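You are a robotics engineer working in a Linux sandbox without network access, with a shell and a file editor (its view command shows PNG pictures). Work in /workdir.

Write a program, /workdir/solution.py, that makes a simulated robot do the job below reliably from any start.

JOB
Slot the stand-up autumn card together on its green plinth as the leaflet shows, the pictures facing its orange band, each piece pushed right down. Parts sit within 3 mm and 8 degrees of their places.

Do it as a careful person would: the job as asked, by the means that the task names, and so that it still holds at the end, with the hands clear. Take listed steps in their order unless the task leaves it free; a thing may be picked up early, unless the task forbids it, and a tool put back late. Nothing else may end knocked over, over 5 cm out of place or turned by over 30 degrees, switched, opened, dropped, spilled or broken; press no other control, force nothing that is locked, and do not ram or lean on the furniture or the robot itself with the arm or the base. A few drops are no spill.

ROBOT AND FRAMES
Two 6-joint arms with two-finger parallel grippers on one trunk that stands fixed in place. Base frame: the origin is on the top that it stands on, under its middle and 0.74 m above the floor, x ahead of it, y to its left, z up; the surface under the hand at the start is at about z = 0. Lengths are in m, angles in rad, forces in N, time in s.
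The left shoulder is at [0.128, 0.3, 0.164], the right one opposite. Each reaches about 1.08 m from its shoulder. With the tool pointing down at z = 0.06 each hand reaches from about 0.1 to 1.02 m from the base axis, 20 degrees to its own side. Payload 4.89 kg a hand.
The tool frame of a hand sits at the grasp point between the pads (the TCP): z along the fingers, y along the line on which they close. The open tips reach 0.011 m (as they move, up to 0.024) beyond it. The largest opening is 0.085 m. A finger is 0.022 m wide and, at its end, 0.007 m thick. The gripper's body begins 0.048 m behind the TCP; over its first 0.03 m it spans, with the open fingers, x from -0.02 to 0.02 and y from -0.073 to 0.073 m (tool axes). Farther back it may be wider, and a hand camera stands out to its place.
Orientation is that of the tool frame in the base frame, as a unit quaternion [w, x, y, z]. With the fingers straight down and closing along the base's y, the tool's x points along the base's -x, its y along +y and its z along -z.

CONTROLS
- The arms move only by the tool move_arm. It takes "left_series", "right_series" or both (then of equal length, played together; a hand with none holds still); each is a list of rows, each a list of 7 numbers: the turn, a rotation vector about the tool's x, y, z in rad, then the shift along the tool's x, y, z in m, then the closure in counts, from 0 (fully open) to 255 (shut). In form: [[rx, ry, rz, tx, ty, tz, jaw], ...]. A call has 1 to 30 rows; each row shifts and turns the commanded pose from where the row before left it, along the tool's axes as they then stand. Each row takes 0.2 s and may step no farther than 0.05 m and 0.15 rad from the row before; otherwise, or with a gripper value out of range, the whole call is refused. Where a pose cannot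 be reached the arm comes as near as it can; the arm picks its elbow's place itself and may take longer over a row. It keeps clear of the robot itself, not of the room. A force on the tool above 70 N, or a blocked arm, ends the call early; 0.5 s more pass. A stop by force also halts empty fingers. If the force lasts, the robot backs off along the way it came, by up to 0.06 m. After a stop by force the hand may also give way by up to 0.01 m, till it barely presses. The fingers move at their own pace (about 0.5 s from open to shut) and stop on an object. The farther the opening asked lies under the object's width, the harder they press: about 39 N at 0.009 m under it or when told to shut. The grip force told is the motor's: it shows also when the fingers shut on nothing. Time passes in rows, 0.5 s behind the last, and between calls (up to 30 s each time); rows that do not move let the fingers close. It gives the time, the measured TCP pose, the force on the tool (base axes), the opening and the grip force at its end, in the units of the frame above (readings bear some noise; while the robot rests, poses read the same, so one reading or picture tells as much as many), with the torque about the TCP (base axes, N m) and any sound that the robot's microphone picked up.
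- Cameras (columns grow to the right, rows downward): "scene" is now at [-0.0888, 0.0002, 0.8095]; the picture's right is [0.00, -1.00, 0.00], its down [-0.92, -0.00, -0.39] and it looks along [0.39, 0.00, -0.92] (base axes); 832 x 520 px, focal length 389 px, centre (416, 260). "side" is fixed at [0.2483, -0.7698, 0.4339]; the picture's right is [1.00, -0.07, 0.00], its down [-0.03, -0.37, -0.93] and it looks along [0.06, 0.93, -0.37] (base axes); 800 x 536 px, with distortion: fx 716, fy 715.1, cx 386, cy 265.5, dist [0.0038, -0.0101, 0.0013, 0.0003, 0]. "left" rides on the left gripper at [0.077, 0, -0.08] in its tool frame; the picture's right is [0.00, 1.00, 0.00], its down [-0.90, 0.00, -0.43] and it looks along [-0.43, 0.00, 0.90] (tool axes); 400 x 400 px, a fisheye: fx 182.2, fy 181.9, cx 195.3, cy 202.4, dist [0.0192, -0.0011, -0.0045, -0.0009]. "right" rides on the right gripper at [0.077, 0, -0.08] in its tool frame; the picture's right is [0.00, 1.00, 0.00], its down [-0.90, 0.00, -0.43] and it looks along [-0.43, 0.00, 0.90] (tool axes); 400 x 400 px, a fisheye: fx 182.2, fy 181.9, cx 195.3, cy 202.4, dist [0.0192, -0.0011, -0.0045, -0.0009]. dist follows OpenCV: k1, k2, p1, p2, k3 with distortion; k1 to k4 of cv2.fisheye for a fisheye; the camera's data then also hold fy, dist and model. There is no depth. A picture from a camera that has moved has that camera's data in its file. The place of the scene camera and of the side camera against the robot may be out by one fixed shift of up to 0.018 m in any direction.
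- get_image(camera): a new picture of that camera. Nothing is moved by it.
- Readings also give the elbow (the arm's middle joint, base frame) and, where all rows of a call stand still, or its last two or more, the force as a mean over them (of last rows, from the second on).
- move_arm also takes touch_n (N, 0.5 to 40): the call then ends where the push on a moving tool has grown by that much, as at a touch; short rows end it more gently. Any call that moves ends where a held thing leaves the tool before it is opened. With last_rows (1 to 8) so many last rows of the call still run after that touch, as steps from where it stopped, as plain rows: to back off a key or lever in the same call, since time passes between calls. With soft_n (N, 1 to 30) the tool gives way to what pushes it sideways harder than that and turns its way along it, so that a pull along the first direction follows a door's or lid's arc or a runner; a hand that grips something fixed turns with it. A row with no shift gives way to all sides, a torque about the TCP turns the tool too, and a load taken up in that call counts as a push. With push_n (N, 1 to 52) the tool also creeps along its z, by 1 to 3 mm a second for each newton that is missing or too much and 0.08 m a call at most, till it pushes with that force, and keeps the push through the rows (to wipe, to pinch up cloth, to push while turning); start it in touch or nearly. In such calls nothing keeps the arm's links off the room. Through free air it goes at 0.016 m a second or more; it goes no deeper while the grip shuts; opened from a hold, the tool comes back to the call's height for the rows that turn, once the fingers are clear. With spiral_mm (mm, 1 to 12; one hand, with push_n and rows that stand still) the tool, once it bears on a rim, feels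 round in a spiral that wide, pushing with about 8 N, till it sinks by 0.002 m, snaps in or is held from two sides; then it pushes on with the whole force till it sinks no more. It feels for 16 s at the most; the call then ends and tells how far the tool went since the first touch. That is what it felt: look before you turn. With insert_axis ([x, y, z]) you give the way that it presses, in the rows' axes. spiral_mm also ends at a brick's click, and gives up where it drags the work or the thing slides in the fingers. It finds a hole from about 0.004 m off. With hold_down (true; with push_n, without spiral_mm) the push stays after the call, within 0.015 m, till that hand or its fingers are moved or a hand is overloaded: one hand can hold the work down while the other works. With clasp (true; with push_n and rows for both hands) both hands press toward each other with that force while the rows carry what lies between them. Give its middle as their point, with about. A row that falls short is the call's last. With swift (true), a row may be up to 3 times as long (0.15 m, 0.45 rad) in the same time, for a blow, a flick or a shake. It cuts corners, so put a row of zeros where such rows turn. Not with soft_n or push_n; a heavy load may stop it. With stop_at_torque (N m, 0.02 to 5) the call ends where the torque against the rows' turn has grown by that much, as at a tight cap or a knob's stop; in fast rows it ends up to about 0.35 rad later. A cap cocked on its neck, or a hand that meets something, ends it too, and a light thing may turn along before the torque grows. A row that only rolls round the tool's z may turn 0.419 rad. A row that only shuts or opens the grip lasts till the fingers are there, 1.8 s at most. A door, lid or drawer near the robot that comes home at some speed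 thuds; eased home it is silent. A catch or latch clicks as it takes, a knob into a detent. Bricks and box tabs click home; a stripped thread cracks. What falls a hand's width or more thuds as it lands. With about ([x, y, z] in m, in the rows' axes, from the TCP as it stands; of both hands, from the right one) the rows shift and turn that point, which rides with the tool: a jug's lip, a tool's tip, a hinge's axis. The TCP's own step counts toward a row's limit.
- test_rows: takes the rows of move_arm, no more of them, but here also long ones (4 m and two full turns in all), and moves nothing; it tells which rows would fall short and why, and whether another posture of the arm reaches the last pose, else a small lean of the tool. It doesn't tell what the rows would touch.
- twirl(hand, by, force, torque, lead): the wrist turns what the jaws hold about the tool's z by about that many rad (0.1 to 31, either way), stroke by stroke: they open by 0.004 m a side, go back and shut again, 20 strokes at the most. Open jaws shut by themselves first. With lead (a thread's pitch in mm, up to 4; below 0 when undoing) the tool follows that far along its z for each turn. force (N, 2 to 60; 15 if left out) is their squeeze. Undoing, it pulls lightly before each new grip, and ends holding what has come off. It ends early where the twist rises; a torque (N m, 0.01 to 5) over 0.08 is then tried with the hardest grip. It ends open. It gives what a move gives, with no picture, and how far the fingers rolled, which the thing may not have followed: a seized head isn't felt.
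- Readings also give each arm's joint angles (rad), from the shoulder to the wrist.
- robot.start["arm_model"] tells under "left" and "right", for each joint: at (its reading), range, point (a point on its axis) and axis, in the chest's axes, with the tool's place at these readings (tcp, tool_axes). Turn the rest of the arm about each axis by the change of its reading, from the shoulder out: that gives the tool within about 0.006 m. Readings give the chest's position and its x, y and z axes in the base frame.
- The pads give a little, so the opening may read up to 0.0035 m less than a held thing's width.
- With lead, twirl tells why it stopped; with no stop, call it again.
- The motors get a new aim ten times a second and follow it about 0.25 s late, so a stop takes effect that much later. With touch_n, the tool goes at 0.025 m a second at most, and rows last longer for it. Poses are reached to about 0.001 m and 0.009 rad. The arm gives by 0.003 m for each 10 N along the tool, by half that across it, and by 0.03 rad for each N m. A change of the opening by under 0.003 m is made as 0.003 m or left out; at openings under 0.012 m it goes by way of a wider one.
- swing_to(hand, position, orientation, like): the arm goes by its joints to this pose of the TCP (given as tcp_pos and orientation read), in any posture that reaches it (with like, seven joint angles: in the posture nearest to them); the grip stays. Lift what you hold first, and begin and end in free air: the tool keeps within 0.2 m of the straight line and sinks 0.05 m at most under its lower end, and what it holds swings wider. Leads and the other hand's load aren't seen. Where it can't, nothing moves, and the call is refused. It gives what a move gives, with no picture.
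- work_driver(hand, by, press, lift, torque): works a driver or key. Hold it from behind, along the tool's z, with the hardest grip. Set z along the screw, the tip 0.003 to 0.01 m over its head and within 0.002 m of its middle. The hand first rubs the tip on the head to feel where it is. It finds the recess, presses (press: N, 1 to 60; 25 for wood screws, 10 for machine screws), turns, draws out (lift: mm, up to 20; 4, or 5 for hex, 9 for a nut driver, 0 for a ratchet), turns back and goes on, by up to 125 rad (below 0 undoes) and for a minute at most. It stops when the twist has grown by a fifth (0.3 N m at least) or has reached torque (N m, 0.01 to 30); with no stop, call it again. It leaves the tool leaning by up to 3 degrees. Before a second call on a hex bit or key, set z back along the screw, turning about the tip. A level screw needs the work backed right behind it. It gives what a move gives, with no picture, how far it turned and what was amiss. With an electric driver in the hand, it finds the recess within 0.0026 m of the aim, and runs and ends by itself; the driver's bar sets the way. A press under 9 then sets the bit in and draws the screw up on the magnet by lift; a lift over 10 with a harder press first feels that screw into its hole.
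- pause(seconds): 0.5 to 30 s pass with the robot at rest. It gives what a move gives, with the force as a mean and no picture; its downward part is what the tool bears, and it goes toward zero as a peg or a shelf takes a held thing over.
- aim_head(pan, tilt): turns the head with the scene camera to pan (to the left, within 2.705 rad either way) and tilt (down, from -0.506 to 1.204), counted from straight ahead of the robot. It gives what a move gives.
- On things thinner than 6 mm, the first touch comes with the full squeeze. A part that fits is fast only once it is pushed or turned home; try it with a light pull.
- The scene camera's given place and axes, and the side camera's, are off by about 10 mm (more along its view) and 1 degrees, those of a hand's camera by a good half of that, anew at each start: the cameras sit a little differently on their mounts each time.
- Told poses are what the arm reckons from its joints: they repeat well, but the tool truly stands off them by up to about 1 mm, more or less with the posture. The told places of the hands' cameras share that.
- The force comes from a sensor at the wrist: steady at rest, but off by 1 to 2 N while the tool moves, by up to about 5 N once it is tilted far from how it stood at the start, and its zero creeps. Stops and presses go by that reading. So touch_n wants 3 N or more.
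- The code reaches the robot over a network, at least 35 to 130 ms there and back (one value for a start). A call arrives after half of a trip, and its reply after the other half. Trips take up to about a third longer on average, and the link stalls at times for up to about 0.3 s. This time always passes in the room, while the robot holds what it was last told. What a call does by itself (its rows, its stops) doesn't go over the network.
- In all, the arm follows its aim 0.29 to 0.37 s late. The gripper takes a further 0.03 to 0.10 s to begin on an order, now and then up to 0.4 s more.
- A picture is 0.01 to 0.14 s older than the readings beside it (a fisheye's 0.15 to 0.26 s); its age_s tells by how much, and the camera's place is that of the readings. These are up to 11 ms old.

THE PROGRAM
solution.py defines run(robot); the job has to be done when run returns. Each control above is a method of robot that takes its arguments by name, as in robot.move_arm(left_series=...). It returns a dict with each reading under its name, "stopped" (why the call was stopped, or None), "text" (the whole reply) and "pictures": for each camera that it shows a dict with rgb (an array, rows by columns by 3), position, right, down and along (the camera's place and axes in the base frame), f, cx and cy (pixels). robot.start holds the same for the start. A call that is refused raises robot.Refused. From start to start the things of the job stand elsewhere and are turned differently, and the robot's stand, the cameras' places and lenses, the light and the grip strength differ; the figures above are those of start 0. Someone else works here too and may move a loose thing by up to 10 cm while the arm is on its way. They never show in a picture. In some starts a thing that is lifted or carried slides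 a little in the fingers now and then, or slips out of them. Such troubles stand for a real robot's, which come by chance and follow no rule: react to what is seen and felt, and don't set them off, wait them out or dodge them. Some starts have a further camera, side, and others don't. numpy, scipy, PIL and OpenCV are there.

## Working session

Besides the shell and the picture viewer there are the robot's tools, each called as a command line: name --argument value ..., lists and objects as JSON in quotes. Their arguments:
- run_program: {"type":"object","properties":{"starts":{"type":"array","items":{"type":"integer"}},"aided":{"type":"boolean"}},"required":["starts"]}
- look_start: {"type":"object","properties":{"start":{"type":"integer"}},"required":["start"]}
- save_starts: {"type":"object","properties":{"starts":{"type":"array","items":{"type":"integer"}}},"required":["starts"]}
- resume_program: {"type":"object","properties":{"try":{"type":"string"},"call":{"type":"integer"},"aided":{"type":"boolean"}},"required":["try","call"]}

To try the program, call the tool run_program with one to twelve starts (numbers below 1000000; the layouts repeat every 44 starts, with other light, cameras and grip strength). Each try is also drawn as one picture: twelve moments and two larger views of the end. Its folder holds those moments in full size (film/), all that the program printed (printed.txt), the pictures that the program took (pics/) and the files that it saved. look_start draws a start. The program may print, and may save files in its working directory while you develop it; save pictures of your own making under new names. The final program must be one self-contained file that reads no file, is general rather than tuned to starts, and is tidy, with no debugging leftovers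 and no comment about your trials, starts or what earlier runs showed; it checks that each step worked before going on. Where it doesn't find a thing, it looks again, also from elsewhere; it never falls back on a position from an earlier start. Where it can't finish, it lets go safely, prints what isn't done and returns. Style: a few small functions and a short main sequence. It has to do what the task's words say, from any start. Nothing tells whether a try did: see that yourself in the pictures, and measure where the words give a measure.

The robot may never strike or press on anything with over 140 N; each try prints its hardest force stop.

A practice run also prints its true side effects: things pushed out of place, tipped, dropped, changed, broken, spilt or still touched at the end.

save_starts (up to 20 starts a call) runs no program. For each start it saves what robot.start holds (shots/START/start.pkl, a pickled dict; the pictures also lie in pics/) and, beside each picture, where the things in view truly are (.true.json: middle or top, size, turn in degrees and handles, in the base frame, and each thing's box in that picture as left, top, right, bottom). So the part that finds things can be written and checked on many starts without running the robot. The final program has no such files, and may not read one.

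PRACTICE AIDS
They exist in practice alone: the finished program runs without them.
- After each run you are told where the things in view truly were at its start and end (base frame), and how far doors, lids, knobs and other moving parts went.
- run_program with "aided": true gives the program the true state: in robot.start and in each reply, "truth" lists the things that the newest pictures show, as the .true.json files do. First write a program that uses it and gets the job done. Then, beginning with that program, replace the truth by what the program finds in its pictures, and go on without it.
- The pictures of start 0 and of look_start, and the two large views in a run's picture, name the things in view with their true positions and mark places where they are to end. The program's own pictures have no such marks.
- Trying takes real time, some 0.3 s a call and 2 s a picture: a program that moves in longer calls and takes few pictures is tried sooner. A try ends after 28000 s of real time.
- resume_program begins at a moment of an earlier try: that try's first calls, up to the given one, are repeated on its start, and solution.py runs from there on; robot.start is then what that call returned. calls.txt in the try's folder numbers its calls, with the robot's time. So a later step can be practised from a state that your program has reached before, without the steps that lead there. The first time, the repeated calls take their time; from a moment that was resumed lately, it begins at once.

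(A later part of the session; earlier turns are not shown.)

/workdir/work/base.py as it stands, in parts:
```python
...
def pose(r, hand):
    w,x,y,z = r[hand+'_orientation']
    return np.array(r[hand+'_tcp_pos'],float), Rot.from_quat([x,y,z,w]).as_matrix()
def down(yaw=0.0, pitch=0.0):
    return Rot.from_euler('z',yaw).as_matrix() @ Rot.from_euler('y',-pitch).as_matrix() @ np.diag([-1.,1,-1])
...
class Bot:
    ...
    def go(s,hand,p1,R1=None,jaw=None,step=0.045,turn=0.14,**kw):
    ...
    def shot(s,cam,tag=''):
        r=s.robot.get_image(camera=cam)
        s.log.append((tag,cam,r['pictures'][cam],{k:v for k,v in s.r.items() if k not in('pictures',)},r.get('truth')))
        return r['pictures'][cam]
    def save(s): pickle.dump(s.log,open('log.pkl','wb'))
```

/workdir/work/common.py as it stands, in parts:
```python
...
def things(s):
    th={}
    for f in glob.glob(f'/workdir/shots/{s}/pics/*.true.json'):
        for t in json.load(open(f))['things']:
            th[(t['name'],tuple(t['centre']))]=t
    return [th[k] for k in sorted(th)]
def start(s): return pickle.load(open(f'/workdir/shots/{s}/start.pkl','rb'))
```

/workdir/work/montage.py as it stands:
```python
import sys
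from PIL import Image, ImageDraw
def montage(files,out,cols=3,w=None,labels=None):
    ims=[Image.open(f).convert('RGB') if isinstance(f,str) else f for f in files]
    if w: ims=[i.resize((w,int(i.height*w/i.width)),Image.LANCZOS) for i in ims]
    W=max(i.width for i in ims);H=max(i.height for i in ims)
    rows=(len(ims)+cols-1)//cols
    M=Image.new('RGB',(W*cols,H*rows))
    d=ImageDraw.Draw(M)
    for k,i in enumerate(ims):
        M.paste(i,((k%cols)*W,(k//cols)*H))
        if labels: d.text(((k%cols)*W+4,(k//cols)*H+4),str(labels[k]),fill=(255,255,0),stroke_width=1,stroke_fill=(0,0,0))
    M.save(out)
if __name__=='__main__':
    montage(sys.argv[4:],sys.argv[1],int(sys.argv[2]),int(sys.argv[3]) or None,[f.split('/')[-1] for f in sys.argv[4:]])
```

```bash
cd /workdir && cat > work/cam.py <<'EOF'
import numpy as np, cv2
def project(c,P):
    P=np.asarray(P,float); d=P-np.asarray(c['position'])
    x,y,z=d@np.asarray(c['right']),d@np.asarray(c['down']),d@np.asarray(c['along'])
    if c.get('model')=='fisheye':
        r=np.hypot(x,y)+1e-12; t=np.arctan2(r,z); k=c['dist']; t2=t*t
        s=t*(1+t2*(k[0]+t2*(k[1]+t2*(k[2]+t2*k[3]))))/r
        u,v=x*s,y*s
    else:
        u,v=x/z,y/z
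        if 'dist' in c:
            k1,k2,p1,p2,k3=c['dist']; r2=u*u+v*v; f=1+r2*(k1+r2*(k2+r2*k3))
            u,v=u*f+2*p1*u*v+p2*(r2+2*u*u), v*f+p1*(r2+2*v*v)+2*p2*u*v
    return np.stack([c['cx']+c['f']*u,c['cy']+c.get('fy',c['f'])*v],-1)
def rectify(c,o,ex,ey,w,h,res,interp=cv2.INTER_CUBIC,off=0.0):
    u=(np.arange(int(round(w/res)))+.5)*res-w/2; v=(np.arange(int(round(h/res)))+.5)*res-h/2
    P=np.asarray(o)+u[None,:,None]*np.asarray(ex)+v[:,None,None]*np.asarray(ey)
    m=(project(c,P)+off).astype(np.float32)
    return cv2.remap(c['rgb'],m[...,0],m[...,1],interp)
EOF
python3 -c "
import sys; sys.path.insert(0,'work')
from cam import *; import pickle
from montage import montage
from PIL import Image
from scipy.spatial.transform import Rotation as Rot
L=pickle.load(open('runs/005_start0/log.pkl','rb'))
yaw=np.radians(2); tilt=np.radians(63)
Z=Rot.from_euler('z',yaw).as_matrix()
n=Z@np.array([-np.sin(tilt),0,np.cos(tilt)]); up=Z@np.array([np.cos(tilt),0,np.sin(tilt)]); rt=Z@np.array([0,-1,0])
c=np.array([0.535,-0.02,0.133])
uv=[(u,v) for v,us in ((0.075,(-0.135,-0.07,0,0.07,0.135)),(-0.005,(0.135,0.07,0,-0.07,-0.135)),(-0.06,(-0.135,-0.07,0,0.07,0.135))) for u in us]
ims=[]
for i in (0,2,4,9,7,5,10,12,14):
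    u,v=uv[i]; v={0.075:0.06,-0.005:-0.02,-0.06:-0.095}[v]
    ims.append(Image.fromarray(rectify(L[i+1][2],c+u*rt+v*up,rt,-up,0.16,0.11,0.0003)))
montage(ims,'work/a.png',3)
"
```

```text
(no output)
```

View /workdir/work/a.png

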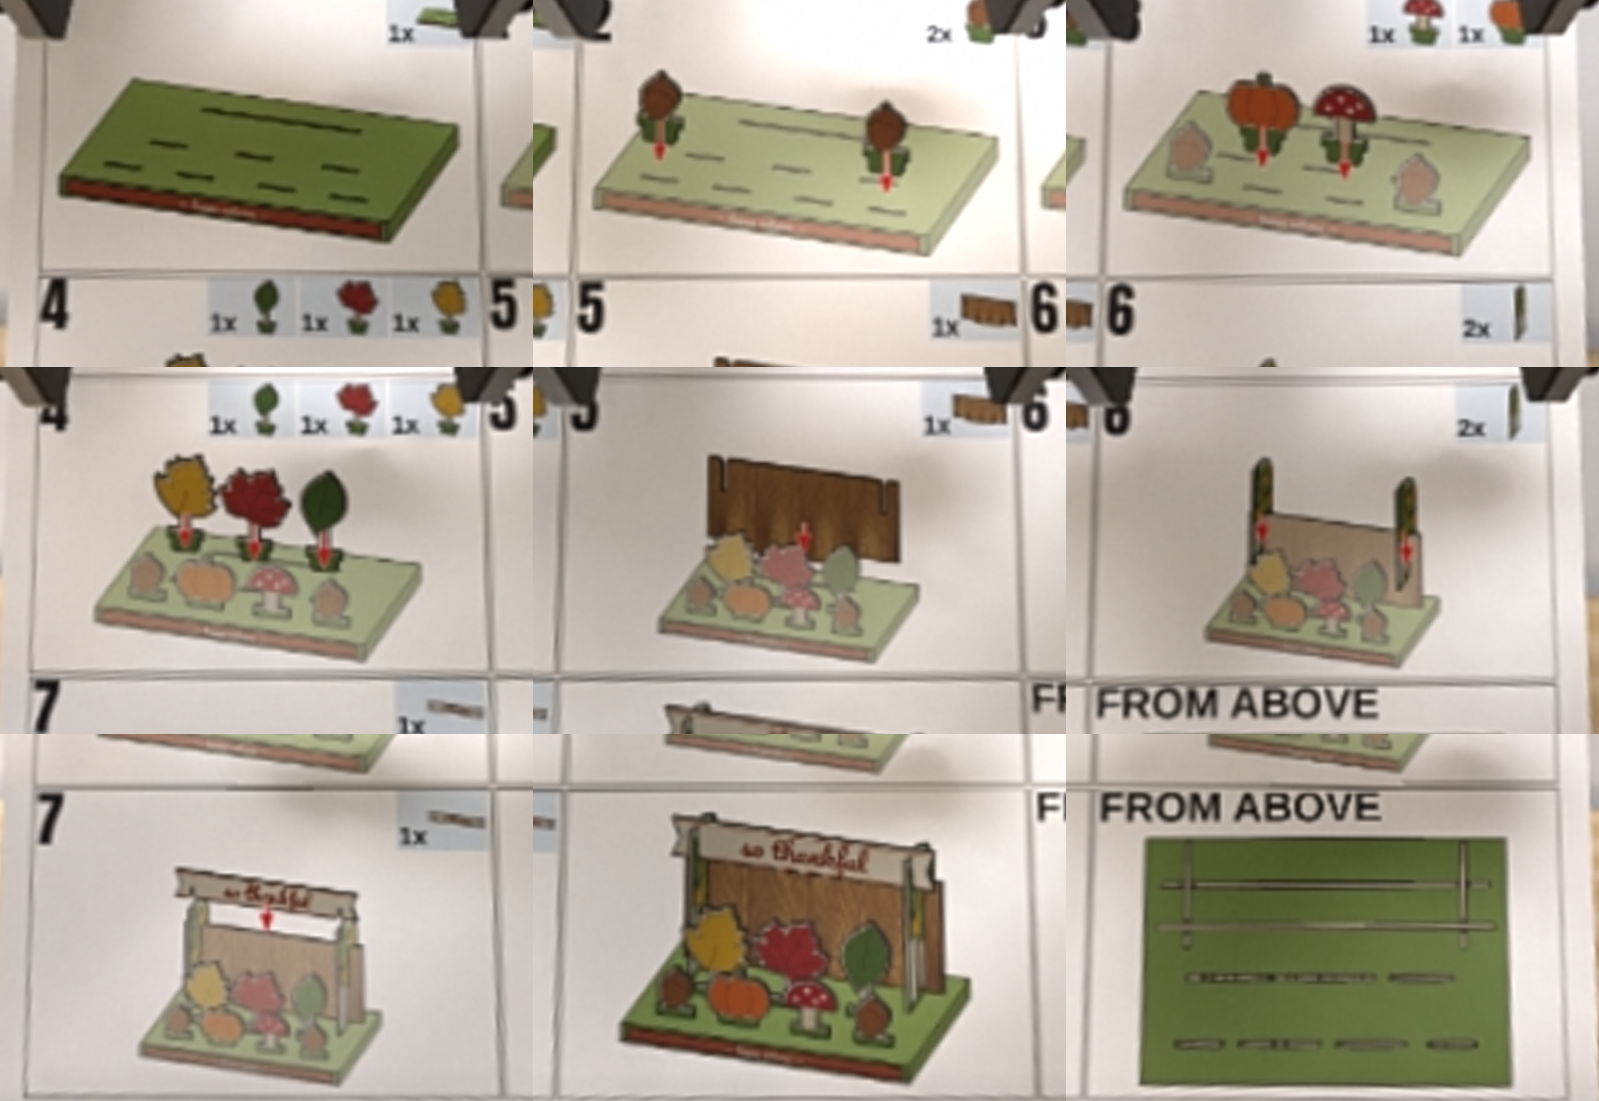

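```bash
cd /workdir && python3 -c "
import sys; sys.path.insert(0,'work')
from cam import *; from common import *; import pickle
from montage import montage
from PIL import Image
from scipy.spatial.transform import Rotation as Rot
L=pickle.load(open('runs/005_start0/log.pkl','rb'))
print([t for t in L[0][4] if 'plinth' in t['name'] or 'leaflet' in t['name']])
ims=[];lab=[]
for s in range(44):
    t=[t for t in things(s) if t['name']=='leaflet']
    if not t: continue
    t=t[0]; d=start(s)
    yaw=np.radians(t['yaw']+90); tilt=np.radians(63)
    Z=Rot.from_euler('z',yaw).as_matrix()
    n=Z@np.array([-np.sin(tilt),0,np.cos(tilt)]); up=Z@np.array([np.cos(tilt),0,np.sin(tilt)]); rt=Z@np.array([0,-1,0])
    c=np.array(t['centre'])+Z@[-0.027,0,0]
    def q(p):
        v=p['position']-c; D=np.linalg.norm(v); return p['f']/D*(v@n/D)
    p=max([d['pictures'][k] for k in('scene','side')],key=q)
    ims.append(Image.fromarray(rectify(p,c-0.10*up,rt,-up,0.16,0.11,0.0009))); lab.append(s)
montage(ims,'work/a.png',8,None,lab)
"
cat > work/exp2.py <<'EOF'
def run(robot):
    b=Bot(robot)
    def look(hand,target,yaw,pitch,d,tag):
        R=down(yaw,pitch); al=R@np.array([-0.43,0,0.903])
        cam=np.array(target)-d*al
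        p=cam-R@np.array([0.077,0,-0.08])
        r=b.go(hand,p,R); r=b.r=robot.pause(seconds=0.5)
        print(tag,np.round(pose(r,hand)[0]-p,4),r['stopped'],r[hand+'_joint angles'])
        b.shot(hand,tag)
    b.go('right',[0.40,-0.066,0.36],down())
    P=[0.312,0.058,0.014]
    for yaw in (0,0.7,1.4,2.1,2.8): look('right',P,yaw,0,0.19,'plinth')
    b.go('right',[0.312,0.058,0.10],down(1.4))
    for yaw in (0,-0.7,-1.4): look('right',P,yaw,0,0.19,'plinth')
    for yaw in (-0.855,0.715):
        for pitch in (0,-0.44): look('right',P,yaw,pitch,0.15,'plinth')
    b.go('right',[0.312,0.058,0.2],down(0))
    S=[0.375,-0.178,0.015]
    for yaw in (0.157,1.727,-1.414):
        b.go('right',[0.375,-0.178,0.2],down(yaw))
        look('right',S,yaw,-0.2,0.24,'small')
    b.go('right',[0.375,-0.178,0.2],down(0.157))
    for pitch in (0.3,0.55): look('right',[0.375,-0.178,0.06],0.157,pitch,0.21,'small')
    b.go('right',[0.3,-0.3,0.3],down(0.157))
    b.go('left',[0.35,0.33,0.3],down())
    H=[0.33,0.332,0.015]
    for yaw in (0.07,1.64,-1.5):
        b.go('left',[0.35,0.33,0.25],down(yaw))
        look('left',H,yaw,-0.2,0.28,'large')
    b.go('left',[0.35,0.33,0.25],down(0.07))
    for pitch in (0.3,0.5): look('left',[0.38,0.335,0.09],0.07,pitch,0.22,'large')
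    b.save()
EOF
cat work/base.py work/exp2.py > solution.py
```

```text
[{'name': 'green slotted plinth', 'centre': [0.208, 0.008, 0.007], 'size': [0.21, 0.14, 0.014], 'yaw': -22.0, 'tilt': 0, 'foot_top_z': [0.0, 0.014]}, {'name': 'leaflet', 'centre': [0.56, -0.019, 0.133], 'size': [0.42, 0.193, 0.265], 'yaw': -88.0, 'tilt': 0, 'foot_top_z': [0.0, 0.265]}]
```

View /workdir/work/a.png

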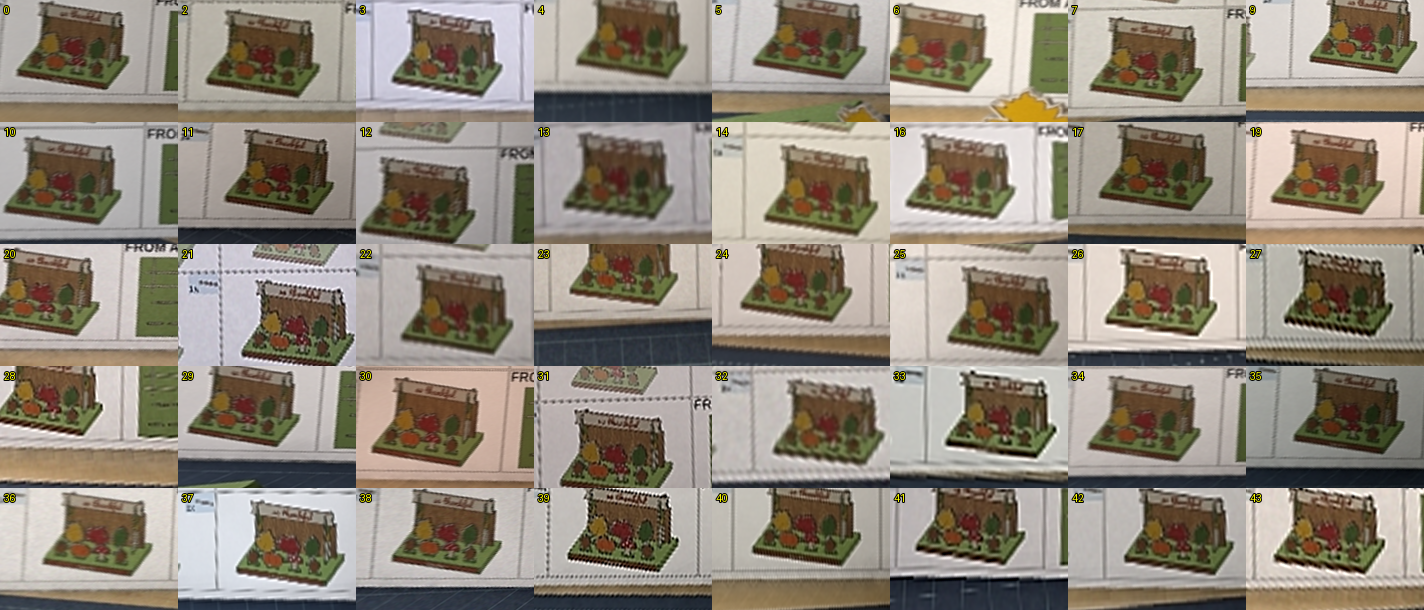

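run_program --starts '[6]' --aided true

```text
start 6: the program ran to its end; ended at 93 s after 79 calls; force stops 0; side effects: none; picture: runs/006_start6/film.png
truly, at the start (base frame, m): green slotted plinth middle [0.312, 0.058, 0.007], turned 41.0 degrees; yellow birch leaf cut-out middle [0.438, -0.132, 0.046], turned -81.0 degrees; red maple leaf cut-out middle [0.243, 0.281, 0.044], turned -86.0 degrees; green beech leaf cut-out middle [0.45, -0.207, 0.047], turned -81.0 degrees; acorn cut-out middle [0.3, -0.154, 0.029], turned -81.0 degrees; acorn cut-out middle [0.381, -0.218, 0.029], turned -81.0 degrees; pumpkin cut-out middle [0.237, 0.371, 0.031], turned -86.0 degrees; toadstool cut-out middle [0.369, -0.143, 0.031], turned -81.0 degrees; woodgrain backdrop middle [0.419, 0.339, 0.053], turned -86.0 degrees; tree panel middle [0.357, 0.39, 0.063], turned -86.0 degrees; tree panel middle [0.365, 0.29, 0.063], turned -86.0 degrees; greeting banner middle [0.3, 0.33, 0.02], turned -86.0 degrees; leaflet middle [0.603, 0.039, 0.133], turned -94.0 degrees; large slotted holder middle [0.33, 0.332, 0.008], turned -86.0 degrees; small slotted holder middle [0.375, -0.178, 0.008], turned -81.0 degrees; blue birch mask middle [0.446, -0.318, 0.016], turned -65.0 degrees
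truly, at the end (base frame, m): green slotted plinth middle [0.312, 0.058, 0.007], turned 41.0 degrees; yellow birch leaf cut-out middle [0.438, -0.132, 0.046], turned -81.0 degrees; red maple leaf cut-out middle [0.243, 0.281, 0.044], turned -86.0 degrees; green beech leaf cut-out middle [0.45, -0.207, 0.047], turned -81.0 degrees; acorn cut-out middle [0.3, -0.154, 0.029], turned -81.0 degrees; acorn cut-out middle [0.381, -0.218, 0.029], turned -81.0 degrees; pumpkin cut-out middle [0.237, 0.371, 0.031], turned -86.0 degrees; toadstool cut-out middle [0.369, -0.143, 0.031], turned -81.0 degrees; woodgrain backdrop middle [0.419, 0.339, 0.053], turned -86.0 degrees; tree panel middle [0.357, 0.39, 0.063], turned -86.0 degrees; tree panel middle [0.365, 0.29, 0.063], turned -86.0 degrees; greeting banner middle [0.3, 0.33, 0.02], turned -86.0 degrees; large slotted holder middle [0.33, 0.332, 0.008], turned -86.0 degrees; stamped card panel middle [0.26, -0.37, 0.024], turned -90.0 degrees; blue large acorn mask middle [0.388, -0.338, 0.016], turned -105.0 degrees; blue birch mask middle [0.446, -0.318, 0.016], turned -65.0 degrees
plinth [-0.0005 -0.0014 -0.0004] None [0.843, 0.246, 0.0, 1.946, 2.185, 1.574, 0.843]
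plinth [ 0.0003  0.0007 -0.0006] None [0.838, 0.243, 0.0, 1.955, 2.196, 1.573, 0.138]
plinth [-0.0003 -0.0001  0.0003] None [0.831, 0.237, 0.0, 1.957, 2.197, 1.569, -0.572]
plinth [ 0.0002 -0.0009  0.0004] None [0.824, 0.241, 0.0, 1.953, 2.194, 1.567, -1.274]
plinth [-0.0003  0.0008 -0.0004] None [0.827, 0.253, 0.0, 1.939, 2.189, 1.569, -1.972]
plinth [ 0.0003 -0.0004  0.0001] None [0.841, 0.243, 0.0, 1.951, 2.197, 1.573, 0.833]
plinth [0.0003 0.0005 0.0003] None [0.843, 0.251, 0.0, 1.939, 2.192, 1.567, 1.546]
plinth [-0.0011  0.0004  0.0002] None [0.843, 0.257, 0.0, 1.934, 2.19, 1.567, 2.238]
plinth [ 0.0006 -0.0003 -0.0008] None [0.81, 0.297, 0.0, 1.997, 2.297, 1.573, 1.672]
plinth [0.0003 0.0002 0.0002] None [0.564, 0.29, 0.0, 2.096, 2.316, 1.141, 1.401]
plinth [-0.0001 -0.0012  0.0003] None [0.831, 0.328, 0.0, 1.948, 2.272, 1.571, 0.115]
plinth [-0.0001  0.     -0.0006] None [0.808, 0.574, 0.0, 1.536, 1.669, 1.527, 0.082]
small [-0.0003 -0.0002  0.0002] None [0.3, -0.059, 0.0, 2.098, 1.834, 1.555, 0.14]
small [0.0004 0.     0.0005] None [0.435, -0.099, 0.0, 2.175, 2.023, 1.761, -1.286]
small [ 0.0002 -0.0002  0.0009] None [0.178, -0.223, 0.0, 2.292, 2.079, 1.377, 1.592]
small [-0.0001 -0.0011  0.0008] None [0.38, -0.415, 0.0, 2.491, 2.37, 1.641, 0.216]
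small [0.0002 0.0003 0.0002] None [0.468, -0.464, 0.0, 2.698, 2.761, 1.731, 0.264]
large [-0.     -0.0009  0.0002] None [-0.164, -0.459, 0.0, 2.276, 1.623, 1.583, -0.093]
large [ 0.0003 -0.0002  0.0002] None [-0.335, -0.623, 0.0, 2.382, 1.707, 1.379, 1.299]
large [0.0003 0.     0.0005] None [-0.023, -0.515, 0.0, 2.351, 1.831, 1.77, -1.522]
large [0.0009 0.0004 0.0005] None [-0.22, -0.824, 0.0, 2.529, 2.005, 1.527, -0.141]
large [-0.0002  0.0002  0.0001] None [-0.326, -1.141, 0.0, 2.686, 2.028, 1.443, -0.229]
```

```bash
cd /workdir && python3 -c "
import sys; sys.path.insert(0,'work')
from cam import *; from common import *; import pickle
from montage import montage
from PIL import Image
L=pickle.load(open('runs/006_start6/log.pkl','rb'))
idx=[0,2,8,9,10,11,12,13,15,17,18,20]
montage([Image.fromarray(L[i][2]['rgb']) for i in idx],'work/a.png',4,None,idx)
"
```

```text
(no output)
```

View /workdir/work/a.png

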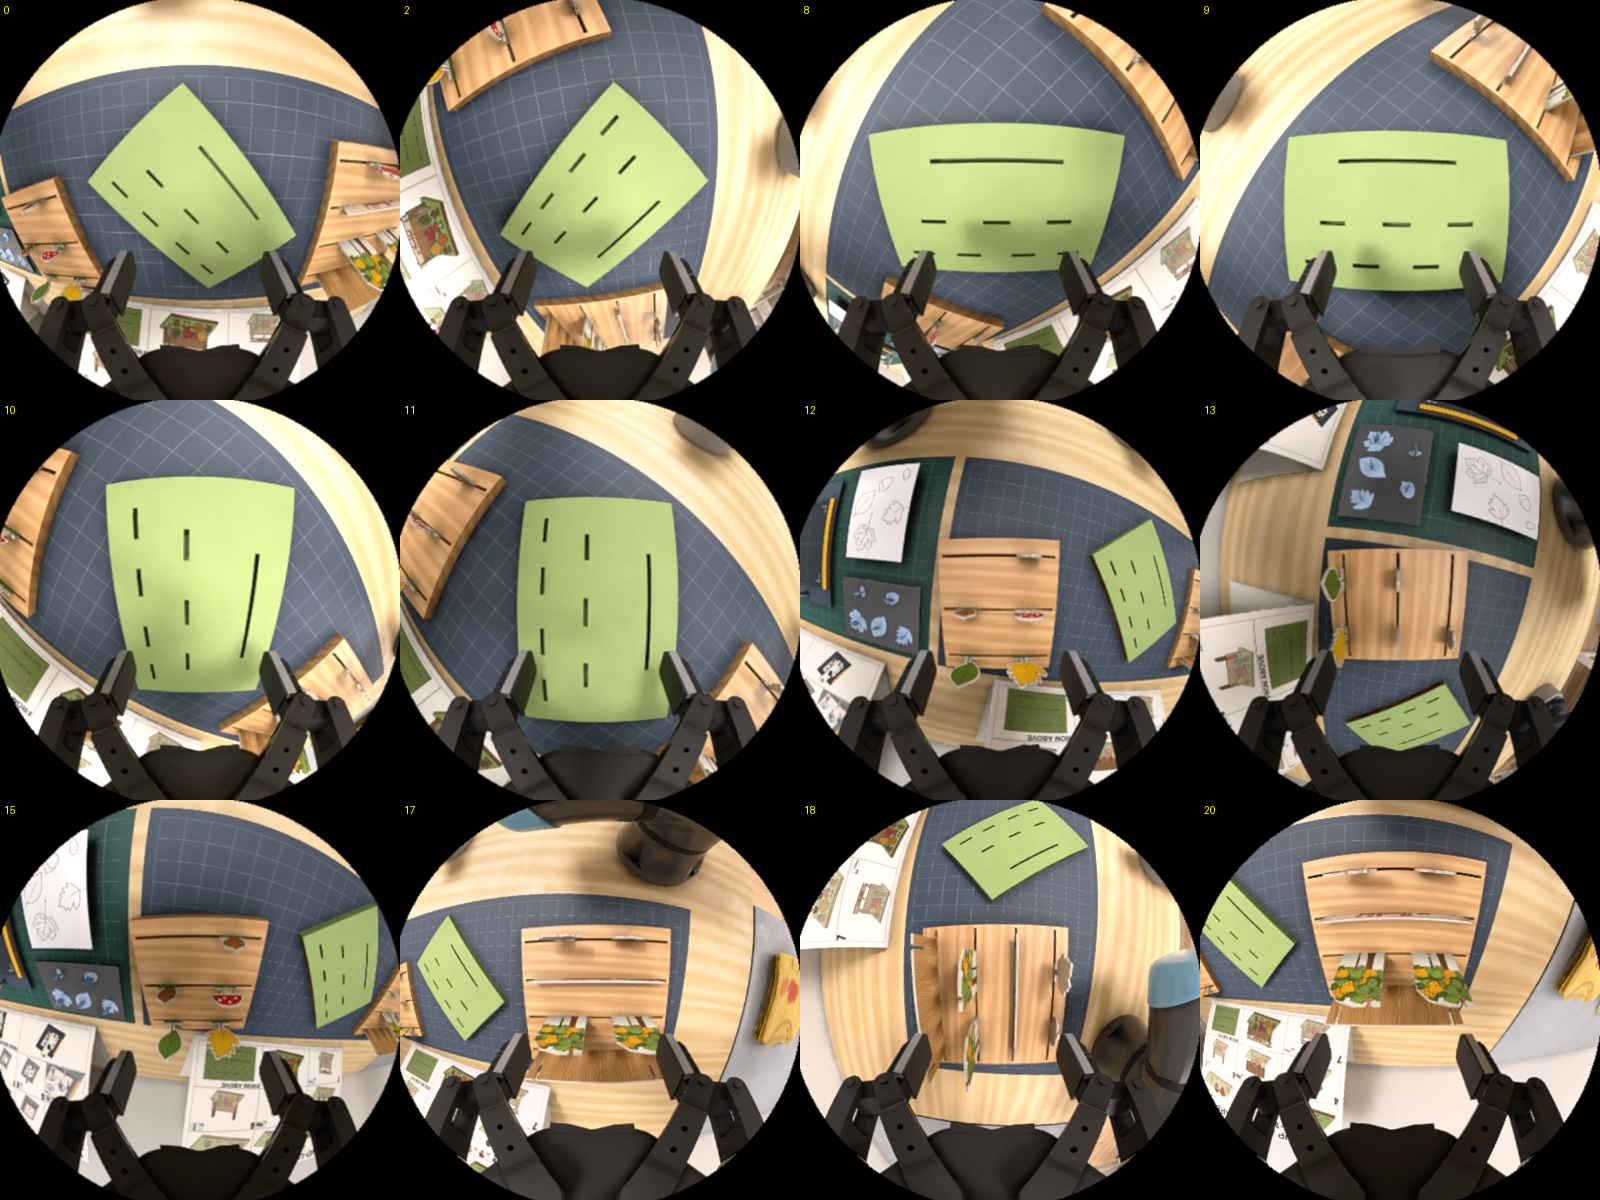

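```bash
cd /workdir && python3 -c "
import sys; sys.path.insert(0,'work')
from cam import *; from common import *; import pickle
from montage import montage
from PIL import Image
L=pickle.load(open('runs/006_start6/log.pkl','rb'))
a=np.radians(41); ex=np.array([np.cos(a),np.sin(a),0]); ey=np.array([-np.sin(a),np.cos(a),0])
ims=[Image.fromarray(rectify(L[i][2],[0.312,0.058,0.014],ex,-ey,0.23,0.16,0.0003)) for i in (9,11)]
a=np.radians(-81); ex=np.array([np.cos(a),np.sin(a),0]); ey=np.array([-np.sin(a),np.cos(a),0])
ims.append(Image.fromarray(rectify(L[13][2],[0.375,-0.178,0.015],ex,-ey,0.25,0.2,0.0004)))
a=np.radians(-86); ex=np.array([np.cos(a),np.sin(a),0]); ey=np.array([-np.sin(a),np.cos(a),0])
ims.append(Image.fromarray(rectify(L[18][2],[0.33,0.332,0.015],ex,-ey,0.26,0.26,0.0005)))
montage(ims,'work/a.png',2)
"
```

```text
(no output)
```

View /workdir/work/a.png

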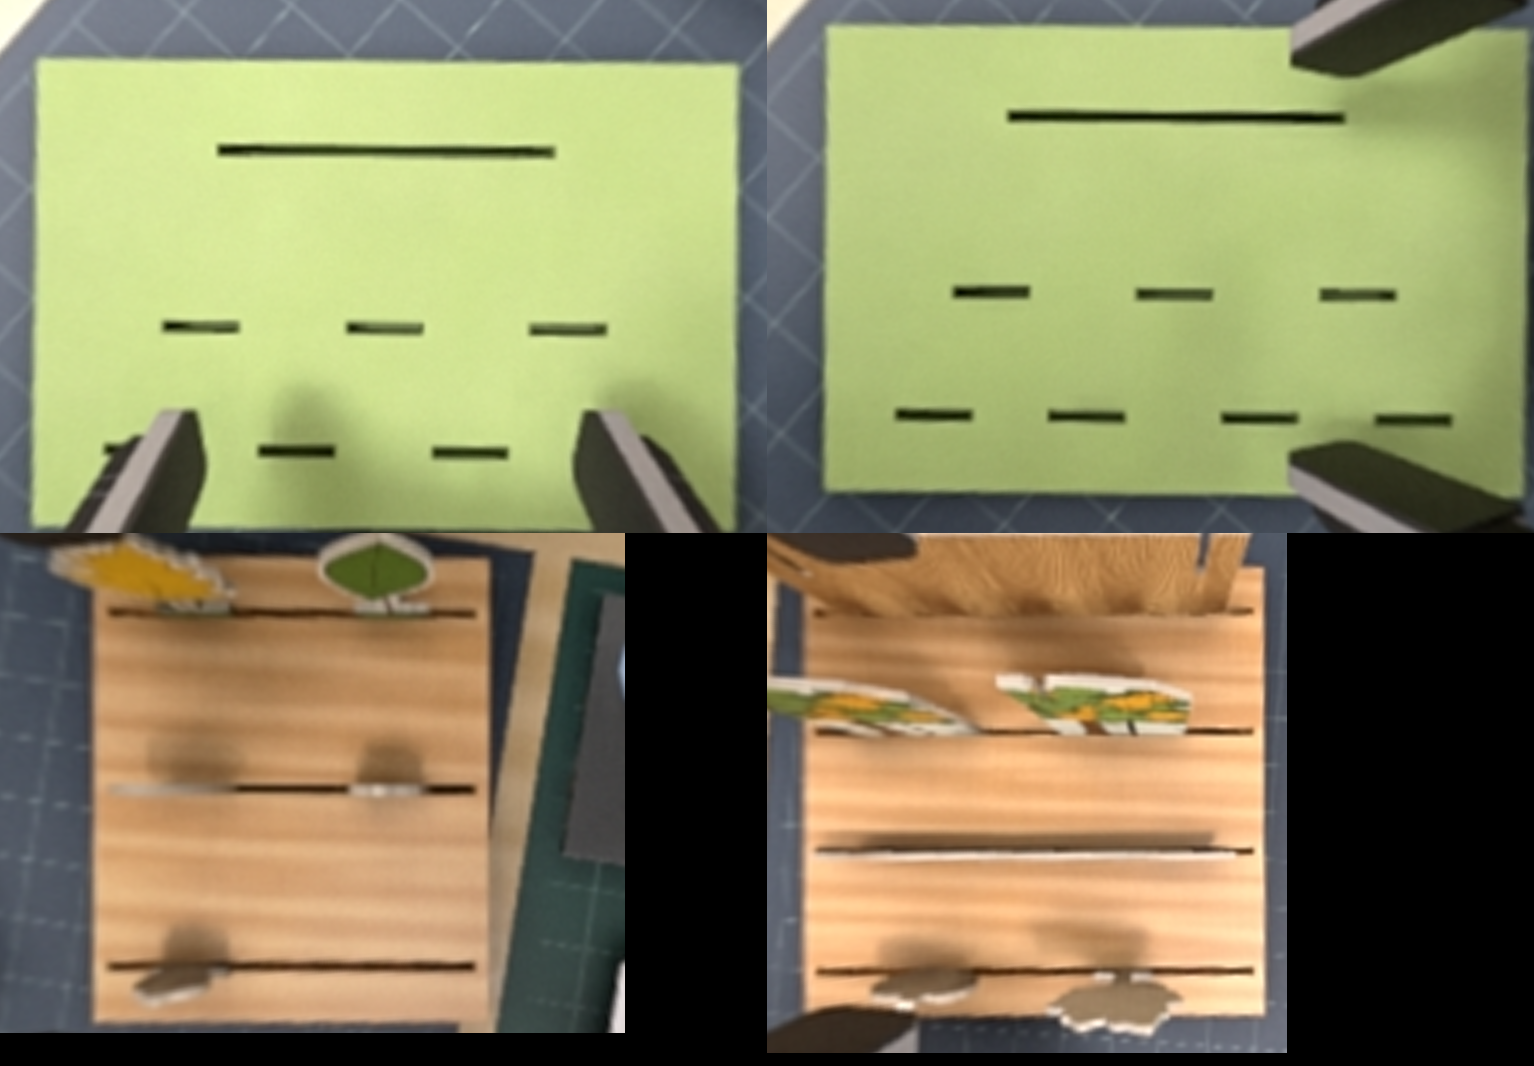

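```bash
cd /workdir && cat > work/fit.py <<'EOF'
import numpy as np, cv2
from scipy.spatial.transform import Rotation as Rot
from scipy.optimize import least_squares
from scipy.ndimage import gaussian_filter1d
from cam import project, rectify
def corrected(c,e):
    R=np.stack([c['right'],c['down'],c['along']],1)
    R2=R@Rot.from_rotvec(e[3:6]).as_matrix()
    return {**c,'position':c['position']+R@e[:3],'right':R2[:,0],'down':R2[:,1],'along':R2[:,2]}
def Rz(a): c,s=np.cos(a),np.sin(a); return np.array([[c,-s,0],[s,c,0],[0,0,1.]])
def place(p,P): return P@Rz(p[2]).T+[p[0],p[1],0]
PL=dict(size=(0.21,0.14),z=0.014,slots=[(0,0.043,0.101)]+[(x,-0.010,0.023) for x in(-0.055,0,0.055)]+[(x,-0.047,0.023) for x in(-0.072,-0.026,0.026,0.072)])
SM=dict(size=(0.156,0.184),z=0.015,slots=[(0,y,0.146) for y in(-0.07,0,0.07)])
LG=dict(size=(0.23,0.224),z=0.015,slots=[(0,y,0.22) for y in(-0.09,-0.03,0.03,0.09)])
def feats(M):
    F=[];z=M['z'];a,b=np.array(M['size'])/2
    for k,(x,y,l) in enumerate(M['slots']):
        for t in np.linspace(-l/2+0.004,l/2-0.004,max(4,int(l/0.005))): F.append((x+t,y,z,0,1,0,1,k*3))
        F.append((x-l/2,y,z,1,0,0,0,k*3+1));F.append((x+l/2,y,z,-1,0,0,0,k*3+2))
    for s in(-1,1):
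        for t in np.arange(-a+0.005,a,0.006): F.append((t,s*b,z,0,s,0,0,100+(s>0)))
        for t in np.arange(-b+0.005,b,0.006): F.append((s*a,t,z,s,0,0,0,102+(s>0)))
    return np.array(F)
def measure(c,P,N,band,reach):
    g=c['rgb'].astype(np.float32)[...,:2].mean(2)
    ds=0.0002; s=np.arange(-reach-0.005,reach+0.005+1e-9,ds)
    uv=project(c,P[:,None]+s[None,:,None]*N[:,None]).astype(np.float32)
    pr=cv2.remap(g,uv[...,0],uv[...,1],cv2.INTER_CUBIC)
    d=gaussian_filter1d(pr,0.0005/ds,axis=1,order=1)/ds*0.001
    h=int(round(0.0018/ds))
    sc=np.where(band[:,None]>0,np.minimum(np.roll(d,-h,1),-np.roll(d,h,1))*0.2+0.4*(np.roll(d,-h,1)-np.roll(d,h,1)),-d)
    sc2=np.where(band[:,None]>0,0.5*(np.roll(d,-h,1)-np.roll(d,h,1)),-d)
    sc[:,np.abs(s)>reach]=-1
    k=sc.argmax(1); i=np.arange(len(P)); k=np.clip(k,3,len(s)-4)
    for _ in range(3): k=np.clip(k+(sc2[i,k+1]>sc2[i,k])*1-(sc2[i,k-1]>sc2[i,k])*1,3,len(s)-4)
    a,b,cc=sc2[i,k-1],sc2[i,k],sc2[i,k+1]
    off=s[k]+ds*np.clip(0.5*(a-cc)/np.minimum(a-2*b+cc,-1e-6),-1,1)
    rel=sc[i,k]/(pr.max(1)+10)
    Q=P+off[:,None]*N; T=np.cross(N,[0,0,1.])
    q=project(c,Q); t=project(c,Q+0.001*T)-q; n=np.stack([t[:,1],-t[:,0]],1); n/=np.linalg.norm(n,axis=1)[:,None]
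    return q,n,off,rel
EOF
cat > work/cal1.py <<'EOF'
import sys; sys.path.insert(0,'work')
from fit import *; import pickle
np.set_printoptions(precision=2,suppress=True,linewidth=160)
L=pickle.load(open('runs/006_start6/log.pkl','rb'))
cams=[l[2] for l in L[:12]]
F=feats(PL)
def meas(c,p,reach):
    P=place(p,F[:,:3]);N=F[:,3:6]@Rz(p[2]).T
    q,n,off,rel=measure(c,P,N,F[:,6],reach)
    ok=(rel>0.08)&~((q[:,1]>240)&(np.abs(q[:,0]-196)>50))
    return q,n,off,ok
x=np.r_[0.312,0.058,np.radians(41),np.zeros(6)]
for reach in(0.012,0.008,0.004,0.002,0.0015):
    ms=[meas(corrected(c,x[3:]),x[:3],reach) for c in cams]
    def res(x):
        return np.concatenate([(((project(corrected(c,x[3:]),place(x[:3],F[:,:3]))-q)*n).sum(1))[ok] for c,(q,n,off,ok) in zip(cams,ms)])
    r=least_squares(res,x,loss='soft_l1',f_scale=0.3,x_scale=[1e-3,1e-3,1e-2]+[1e-3]*3+[1e-2]*3); x=r.x
    print(reach,x[:2]*1e3,np.degrees(x[2]),x[3:6]*1e3,np.degrees(x[6:]),np.median(np.abs(r.fun)),len(r.fun))
ms=[meas(corrected(c,x[3:]),x[:3],0.0015) for c in cams]
for g in np.unique(F[:,7]):
    o=np.concatenate([off[ok&(F[:,7]==g)] for q,n,off,ok in ms]); print(int(g),'%.2f/%.2f'%(np.median(o)*1e3,o.std()*1e3),end='; ')
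print()
for c,(q,n,off,ok) in zip(cams,ms):
    cc=corrected(c,x[3:])
    r=least_squares(lambda p:(((project(cc,place(p,F[:,:3]))-q)*n).sum(1))[ok],x[:3],loss='soft_l1',f_scale=0.3,x_scale=[1e-3,1e-3,1e-2])
    print((r.x-x[:3])[:2]*1e3,np.degrees(r.x[2]-x[2]).round(3),np.median(np.abs(r.fun)).round(3))
pickle.dump(x,open('work/cal6.pkl','wb'))
EOF
python3 work/cal1.py
```

```text
0.012 [311.21  57.36] 40.68346517158829 [-1.65 -7.97  0.37] [ 0.04 -0.08 -0.19] 0.16583769268047258 1683
0.008 [311.16  57.36] 40.678865082810496 [-1.49 -7.96  0.26] [ 0.05 -0.1  -0.22] 0.16178815376144814 1872
0.004 [311.16  57.36] 40.67476150141595 [-1.49 -7.97  0.26] [ 0.04 -0.1  -0.21] 0.16433009905507368 1873
0.002 [311.16  57.36] 40.677746403370534 [-1.49 -7.97  0.26] [ 0.04 -0.1  -0.22] 0.16310438656830165 1873
0.0015 [311.16  57.36] 40.68108997431709 [-1.49 -7.96  0.26] [ 0.04 -0.1  -0.22] 0.16284128171851162 1872
0 -0.05/0.23; 1 0.11/0.19; 2 0.36/0.29; 3 0.04/0.27; 4 0.12/0.19; 5 0.14/0.26; 6 0.04/0.26; 7 -0.00/0.21; 8 0.43/0.32; 9 0.08/0.23; 10 -0.07/0.21; 11 0.31/0.26; 12 0.08/0.27; 13 0.04/0.20; 14 0.14/0.25; 15 -0.00/0.29; 16 -0.01/0.19; 17 0.28/0.28; 18 0.02/0.31; 19 -0.12/0.24; 20 0.26/0.23; 21 0.11/0.28; 22 0.03/0.18; 23 0.31/0.39; 100 0.03/0.34; 101 0.11/0.35; 102 -0.01/0.27; 103 0.10/0.36; 
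[-0.28  0.1 ] 0.013 0.094
[0.06 0.11] -0.033 0.108
[ 0.12 -0.11] -0.052 0.099
[ 0.07 -0.07] -0.014 0.098
[-0.01  0.05] -0.02 0.14
[-0.3   0.25] 0.015 0.106
[-0.11  0.08] 0.103 0.122
[-0.25 -0.  ] 0.048 0.104
[ 0.18 -0.07] 0.032 0.123
[ 0.24 -0.5 ] 0.055 0.09
[-0.01 -0.05] -0.067 0.115
[0.45 0.31] 0.031 0.125
```

```bash
cd /workdir && cat > work/exp3.py <<'EOF'
np.set_printoptions(precision=2,suppress=True,linewidth=160)
def run(robot):
    b=Bot(robot); H='right'
    def show(tag,p0=None,R0=None):
        p,R=pose(b.r,H)
        print(tag,(p-p0)*1e3 if p0 is not None else p*1e3,Rot.from_matrix(R@R0.T).as_rotvec()*1e3 if R0 is not None else '',np.array(b.r[H+'_contact_force']),np.array(b.r[H+'_wrist_torque']),b.r[H+'_grip_width'],b.r[H+'_gripper_force'],b.r['stopped'],b.r['clock'])
    def mv(rows,**kw): b.r=robot.move_arm(right_series=rows,**kw)
    b.go(H,[0.40,-0.066,0.36],down())
    R0=down(np.radians(-81)); p0=np.array([0.3685,-0.1435,0.14])
    b.go(H,p0,R0); show('arrive',p0,R0)
    b.r=robot.pause(seconds=1); show('pause',p0,R0)
    for k in range(2): mv([[0,0,0,0,0,0,0]]); show('zero',p0,R0)
    for k in range(6): mv([[0,0,0,0,0.0002,0,0]]); show('+y',p0,R0)
    for k in range(6): mv([[0,0,0,0,-0.0002,0,0]]); show('-y',p0,R0)
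    for k in range(4): b.go(H,p0,R0); show('fix',p0,R0)
    for j in (60,120,160,180,200,220,240,255,190):
        b.go(H,p0,R0,jaw=j); show('jaw%d'%j,p0,R0)
    b.shot(H,'above')
    p1=p0.copy(); p1[2]=0.075
    b.go(H,p1,R0); show('down',p1,R0); b.shot(H,'near')
    p1[2]=0.052
    b.go(H,p1,R0,touch_n=4); show('down',p1,R0); b.shot(H,'around')
    b.jaw[H]=255; mv([[0,0,0,0,0,0,255]]); show('shut',p1,R0); print(b.r['text'][-300:])
    b.r=robot.pause(seconds=1); show('pause',p1,R0); b.shot(H,'shut')
    for k in range(4): mv([[0,0,0,0,0,-0.003,255]]); show('up',p1,R0)
    b.go(H,p0,R0); show('up',p0,R0); b.shot(H,'held')
    a=np.radians(40.68); c=np.array([0.31116,0.05736,0]); ex=np.array([np.cos(a),np.sin(a),0]); ey=np.array([-np.sin(a),np.cos(a),0])
    R2=down(a); p2=c+0.026*ex-0.047*ey+[0,0,0.14]
    b.go(H,p2,R2); show('over',p2,R2); b.r=robot.pause(seconds=0.5); b.shot(H,'over')
    p2[2]=0.065; b.go(H,p2,R2); show('over',p2,R2)
    b.go(H,p2,R2); show('over',p2,R2); b.shot(H,'over')
    b.go('left',[0.40,0.25,0.25],down(-2.28+np.pi,0))
    for k in range(14): 
        mv([[0,0,0,0,0,0.001,255]]); show('ins',p2,R2)
        if abs(b.r[H+'_contact_force'][2])>12: break
    b.shot(H,'in')
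    print([t for t in b.r['truth'] if 'plinth' in t['name'] or 'toad' in t['name']])
    b.save()
EOF
cat work/base.py work/exp3.py > solution.py
```

```text
(no output)
```

run_program --starts '[6]' --aided true

```text
start 6: the program ran to its end; ended at 62 s after 66 calls; force stops 0; side effects: ac toadstool is still touched; picture: runs/007_start6/film.png
truly, at the start (base frame, m): green slotted plinth middle [0.312, 0.058, 0.007], turned 41.0 degrees; yellow birch leaf cut-out middle [0.438, -0.132, 0.046], turned -81.0 degrees; red maple leaf cut-out middle [0.243, 0.281, 0.044], turned -86.0 degrees; green beech leaf cut-out middle [0.45, -0.207, 0.047], turned -81.0 degrees; acorn cut-out middle [0.3, -0.154, 0.029], turned -81.0 degrees; acorn cut-out middle [0.381, -0.218, 0.029], turned -81.0 degrees; pumpkin cut-out middle [0.237, 0.371, 0.031], turned -86.0 degrees; toadstool cut-out middle [0.369, -0.143, 0.031], turned -81.0 degrees; woodgrain backdrop middle [0.419, 0.339, 0.053], turned -86.0 degrees; tree panel middle [0.357, 0.39, 0.063], turned -86.0 degrees; tree panel middle [0.365, 0.29, 0.063], turned -86.0 degrees; greeting banner middle [0.3, 0.33, 0.02], turned -86.0 degrees; leaflet middle [0.603, 0.039, 0.133], turned -94.0 degrees; large slotted holder middle [0.33, 0.332, 0.008], turned -86.0 degrees; small slotted holder middle [0.375, -0.178, 0.008], turned -81.0 degrees; blue birch mask middle [0.446, -0.318, 0.016], turned -65.0 degrees
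truly, at the end (base frame, m): green slotted plinth middle [0.312, 0.058, 0.007], turned 41.0 degrees; yellow birch leaf cut-out middle [0.438, -0.132, 0.046], turned -81.0 degrees; red maple leaf cut-out middle [0.243, 0.281, 0.044], turned -86.0 degrees; green beech leaf cut-out middle [0.45, -0.207, 0.047], turned -81.0 degrees; acorn cut-out middle [0.3, -0.154, 0.029], turned -81.0 degrees; acorn cut-out middle [0.381, -0.218, 0.029], turned -81.0 degrees; pumpkin cut-out middle [0.237, 0.371, 0.031], turned -86.0 degrees; toadstool cut-out middle [0.362, 0.039, 0.031], turned 41.0 degrees; woodgrain backdrop middle [0.419, 0.339, 0.053], turned -86.0 degrees; tree panel middle [0.357, 0.39, 0.063], turned -86.0 degrees; tree panel middle [0.365, 0.29, 0.063], turned -86.0 degrees; greeting banner middle [0.3, 0.33, 0.02], turned -86.0 degrees; small slotted holder middle [0.375, -0.178, 0.008], turned -81.0 degrees; leaflet middle [0.603, 0.039, 0.133], turned -94.0 degrees; large slotted holder middle [0.33, 0.332, 0.008], turned -86.0 degrees; blue birch mask middle [0.446, -0.318, 0.016], turned -65.0 degrees
.2 0.3 2.1] [ 2.82  0.22 -4.19] [ 0.9 -0.1  0. ] [0.04 0.13 0.  ] 0.0027 16.5 None 36.8
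up [0.2 0.2 5.3] [ 2.82  0.22 -4.19] [ 0.2  0.4 -0.6] [-0.03  0.04  0.  ] 0.0027 16.6 None 37.6
up [0.1 0.1 8.3] [ 1.3   1.52 -4.19] [ 0.  -0.4 -0.2] [0.09 0.01 0.  ] 0.0027 16.3 None 38.5
up [ 0.   0.  11.4] [ 2.82  0.22 -4.19] [ 0.3  0.2 -0.6] [-0.02  0.04  0.01] 0.0027 16.5 None 39.3
up [-0.1  0.   0.3] [-2.82 -0.22  2.98] [ 0.1  0.1 -0.9] [0.   0.04 0.01] 0.0027 15.6 None 40.4
over [ 0.59  0.24 -0.4 ] [ 0.7  -1.88 -7.67] [ 0.7 -0.3 -0.3] [ 0.05  0.12 -0.01] 0.0027 16.4 None 44.3
over [-0.31 -0.36  0.  ] [-3.26  3.05  0.52] [-0.1 -0.3 -0.5] [0.05 0.01 0.  ] 0.0027 16.7 None 46.5
over [-0.11  0.24  0.2 ] [ 4.44 -0.48  0.52] [ 0.2 -0.1 -0.3] [0.03 0.04 0.  ] 0.0027 16.5 None 47.4
ins [ 0.29  0.34 -0.8 ] [ 4.44 -0.48  0.52] [-0.6 -0.3  0.2] [ 0.05 -0.07  0.01] 0.0027 16.0 None 50.4
ins [ 0.29  0.34 -2.1 ] [ 4.44 -0.48  0.52] [-0.8 -0.1  0.3] [ 0.03 -0.09  0.03] 0.0027 16.1 None 51.2
ins [ 0.19  0.34 -2.9 ] [ 4.44 -0.48  0.52] [-0.3 -0.5 -0.1] [ 0.08 -0.02  0.02] 0.0027 16.4 None 52.1
ins [ 0.19  0.34 -4.1 ] [ 4.44 -0.48  0.52] [-0.4  0.  -0.3] [ 0.   -0.04  0.03] 0.0027 16.4 None 52.9
ins [-0.11  0.24 -5.  ] [ 4.44 -0.48  0.52] [0.1 0.5 0. ] [-0.07  0.02  0.03] 0.0027 16.8 None 53.8
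ins [-0.11  0.24 -5.2 ] [ 4.44 -0.48  0.52] [-0.1  0.6  0.3] [-0.09  0.    0.04] 0.0027 16.4 None 54.6
ins [ 0.19  0.24 -6.3 ] [ 4.44 -0.48  0.52] [0.4 0.7 0.4] [-0.1   0.08  0.  ] 0.0027 16.7 None 55.5
ins [ 0.09  0.04 -7.1 ] [ 4.44 -0.48  0.52] [0.6 0.7 0.9] [-0.07  0.07  0.  ] 0.0027 16.4 None 56.3
ins [ 0.39  0.54 -8.5 ] [ 5.14 -2.36  0.52] [0.9 0.7 0.9] [0.02 0.02 0.01] 0.0027 16.4 None 57.2
ins [ 0.49  0.44 -9.7 ] [ 4.44 -0.48  0.52] [0.2 1.1 0.8] [-0.08 -0.01  0.01] 0.0027 16.5 None 58.2
ins [  0.29   0.54 -10.6 ] [ 4.44 -0.48  0.52] [0.  0.7 0.3] [-0.05 -0.01  0.01] 0.0027 16.3 None 59.0
ins [  0.19   0.54 -11.7 ] [ 4.44 -0.48  0.52] [0.7 0.6 0.6] [-0.05  0.12  0.01] 0.0027 16.6 None 59.9
ins [  0.39   0.64 -12.8 ] [ 4.44 -0.48  0.52] [ 0.  -0.1  0.4] [0.02 0.01 0.02] 0.0027 16.3 None 60.7
ins [  0.49   0.44 -13.8 ] [ 4.44 -0.48  0.52] [ 0.  -0.3  0.7] [0.06 0.   0.01] 0.0027 16.5 None 61.6
[{'name': 'green slotted plinth', 'centre': [0.312, 0.058, 0.007], 'size': [0.21, 0.14, 0.014], 'yaw': 41.0, 'tilt': 0, 'foot_top_z': [0.0, 0.014]}, {'name': 'toadstool cut-out', 'centre': [0.362, 0.039, 0.031], 'size': [0.039, 0.003, 0.052], 'yaw': 41.0, 'tilt': 0, 'foot_top_z': [0.005, 0.057]}]
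```

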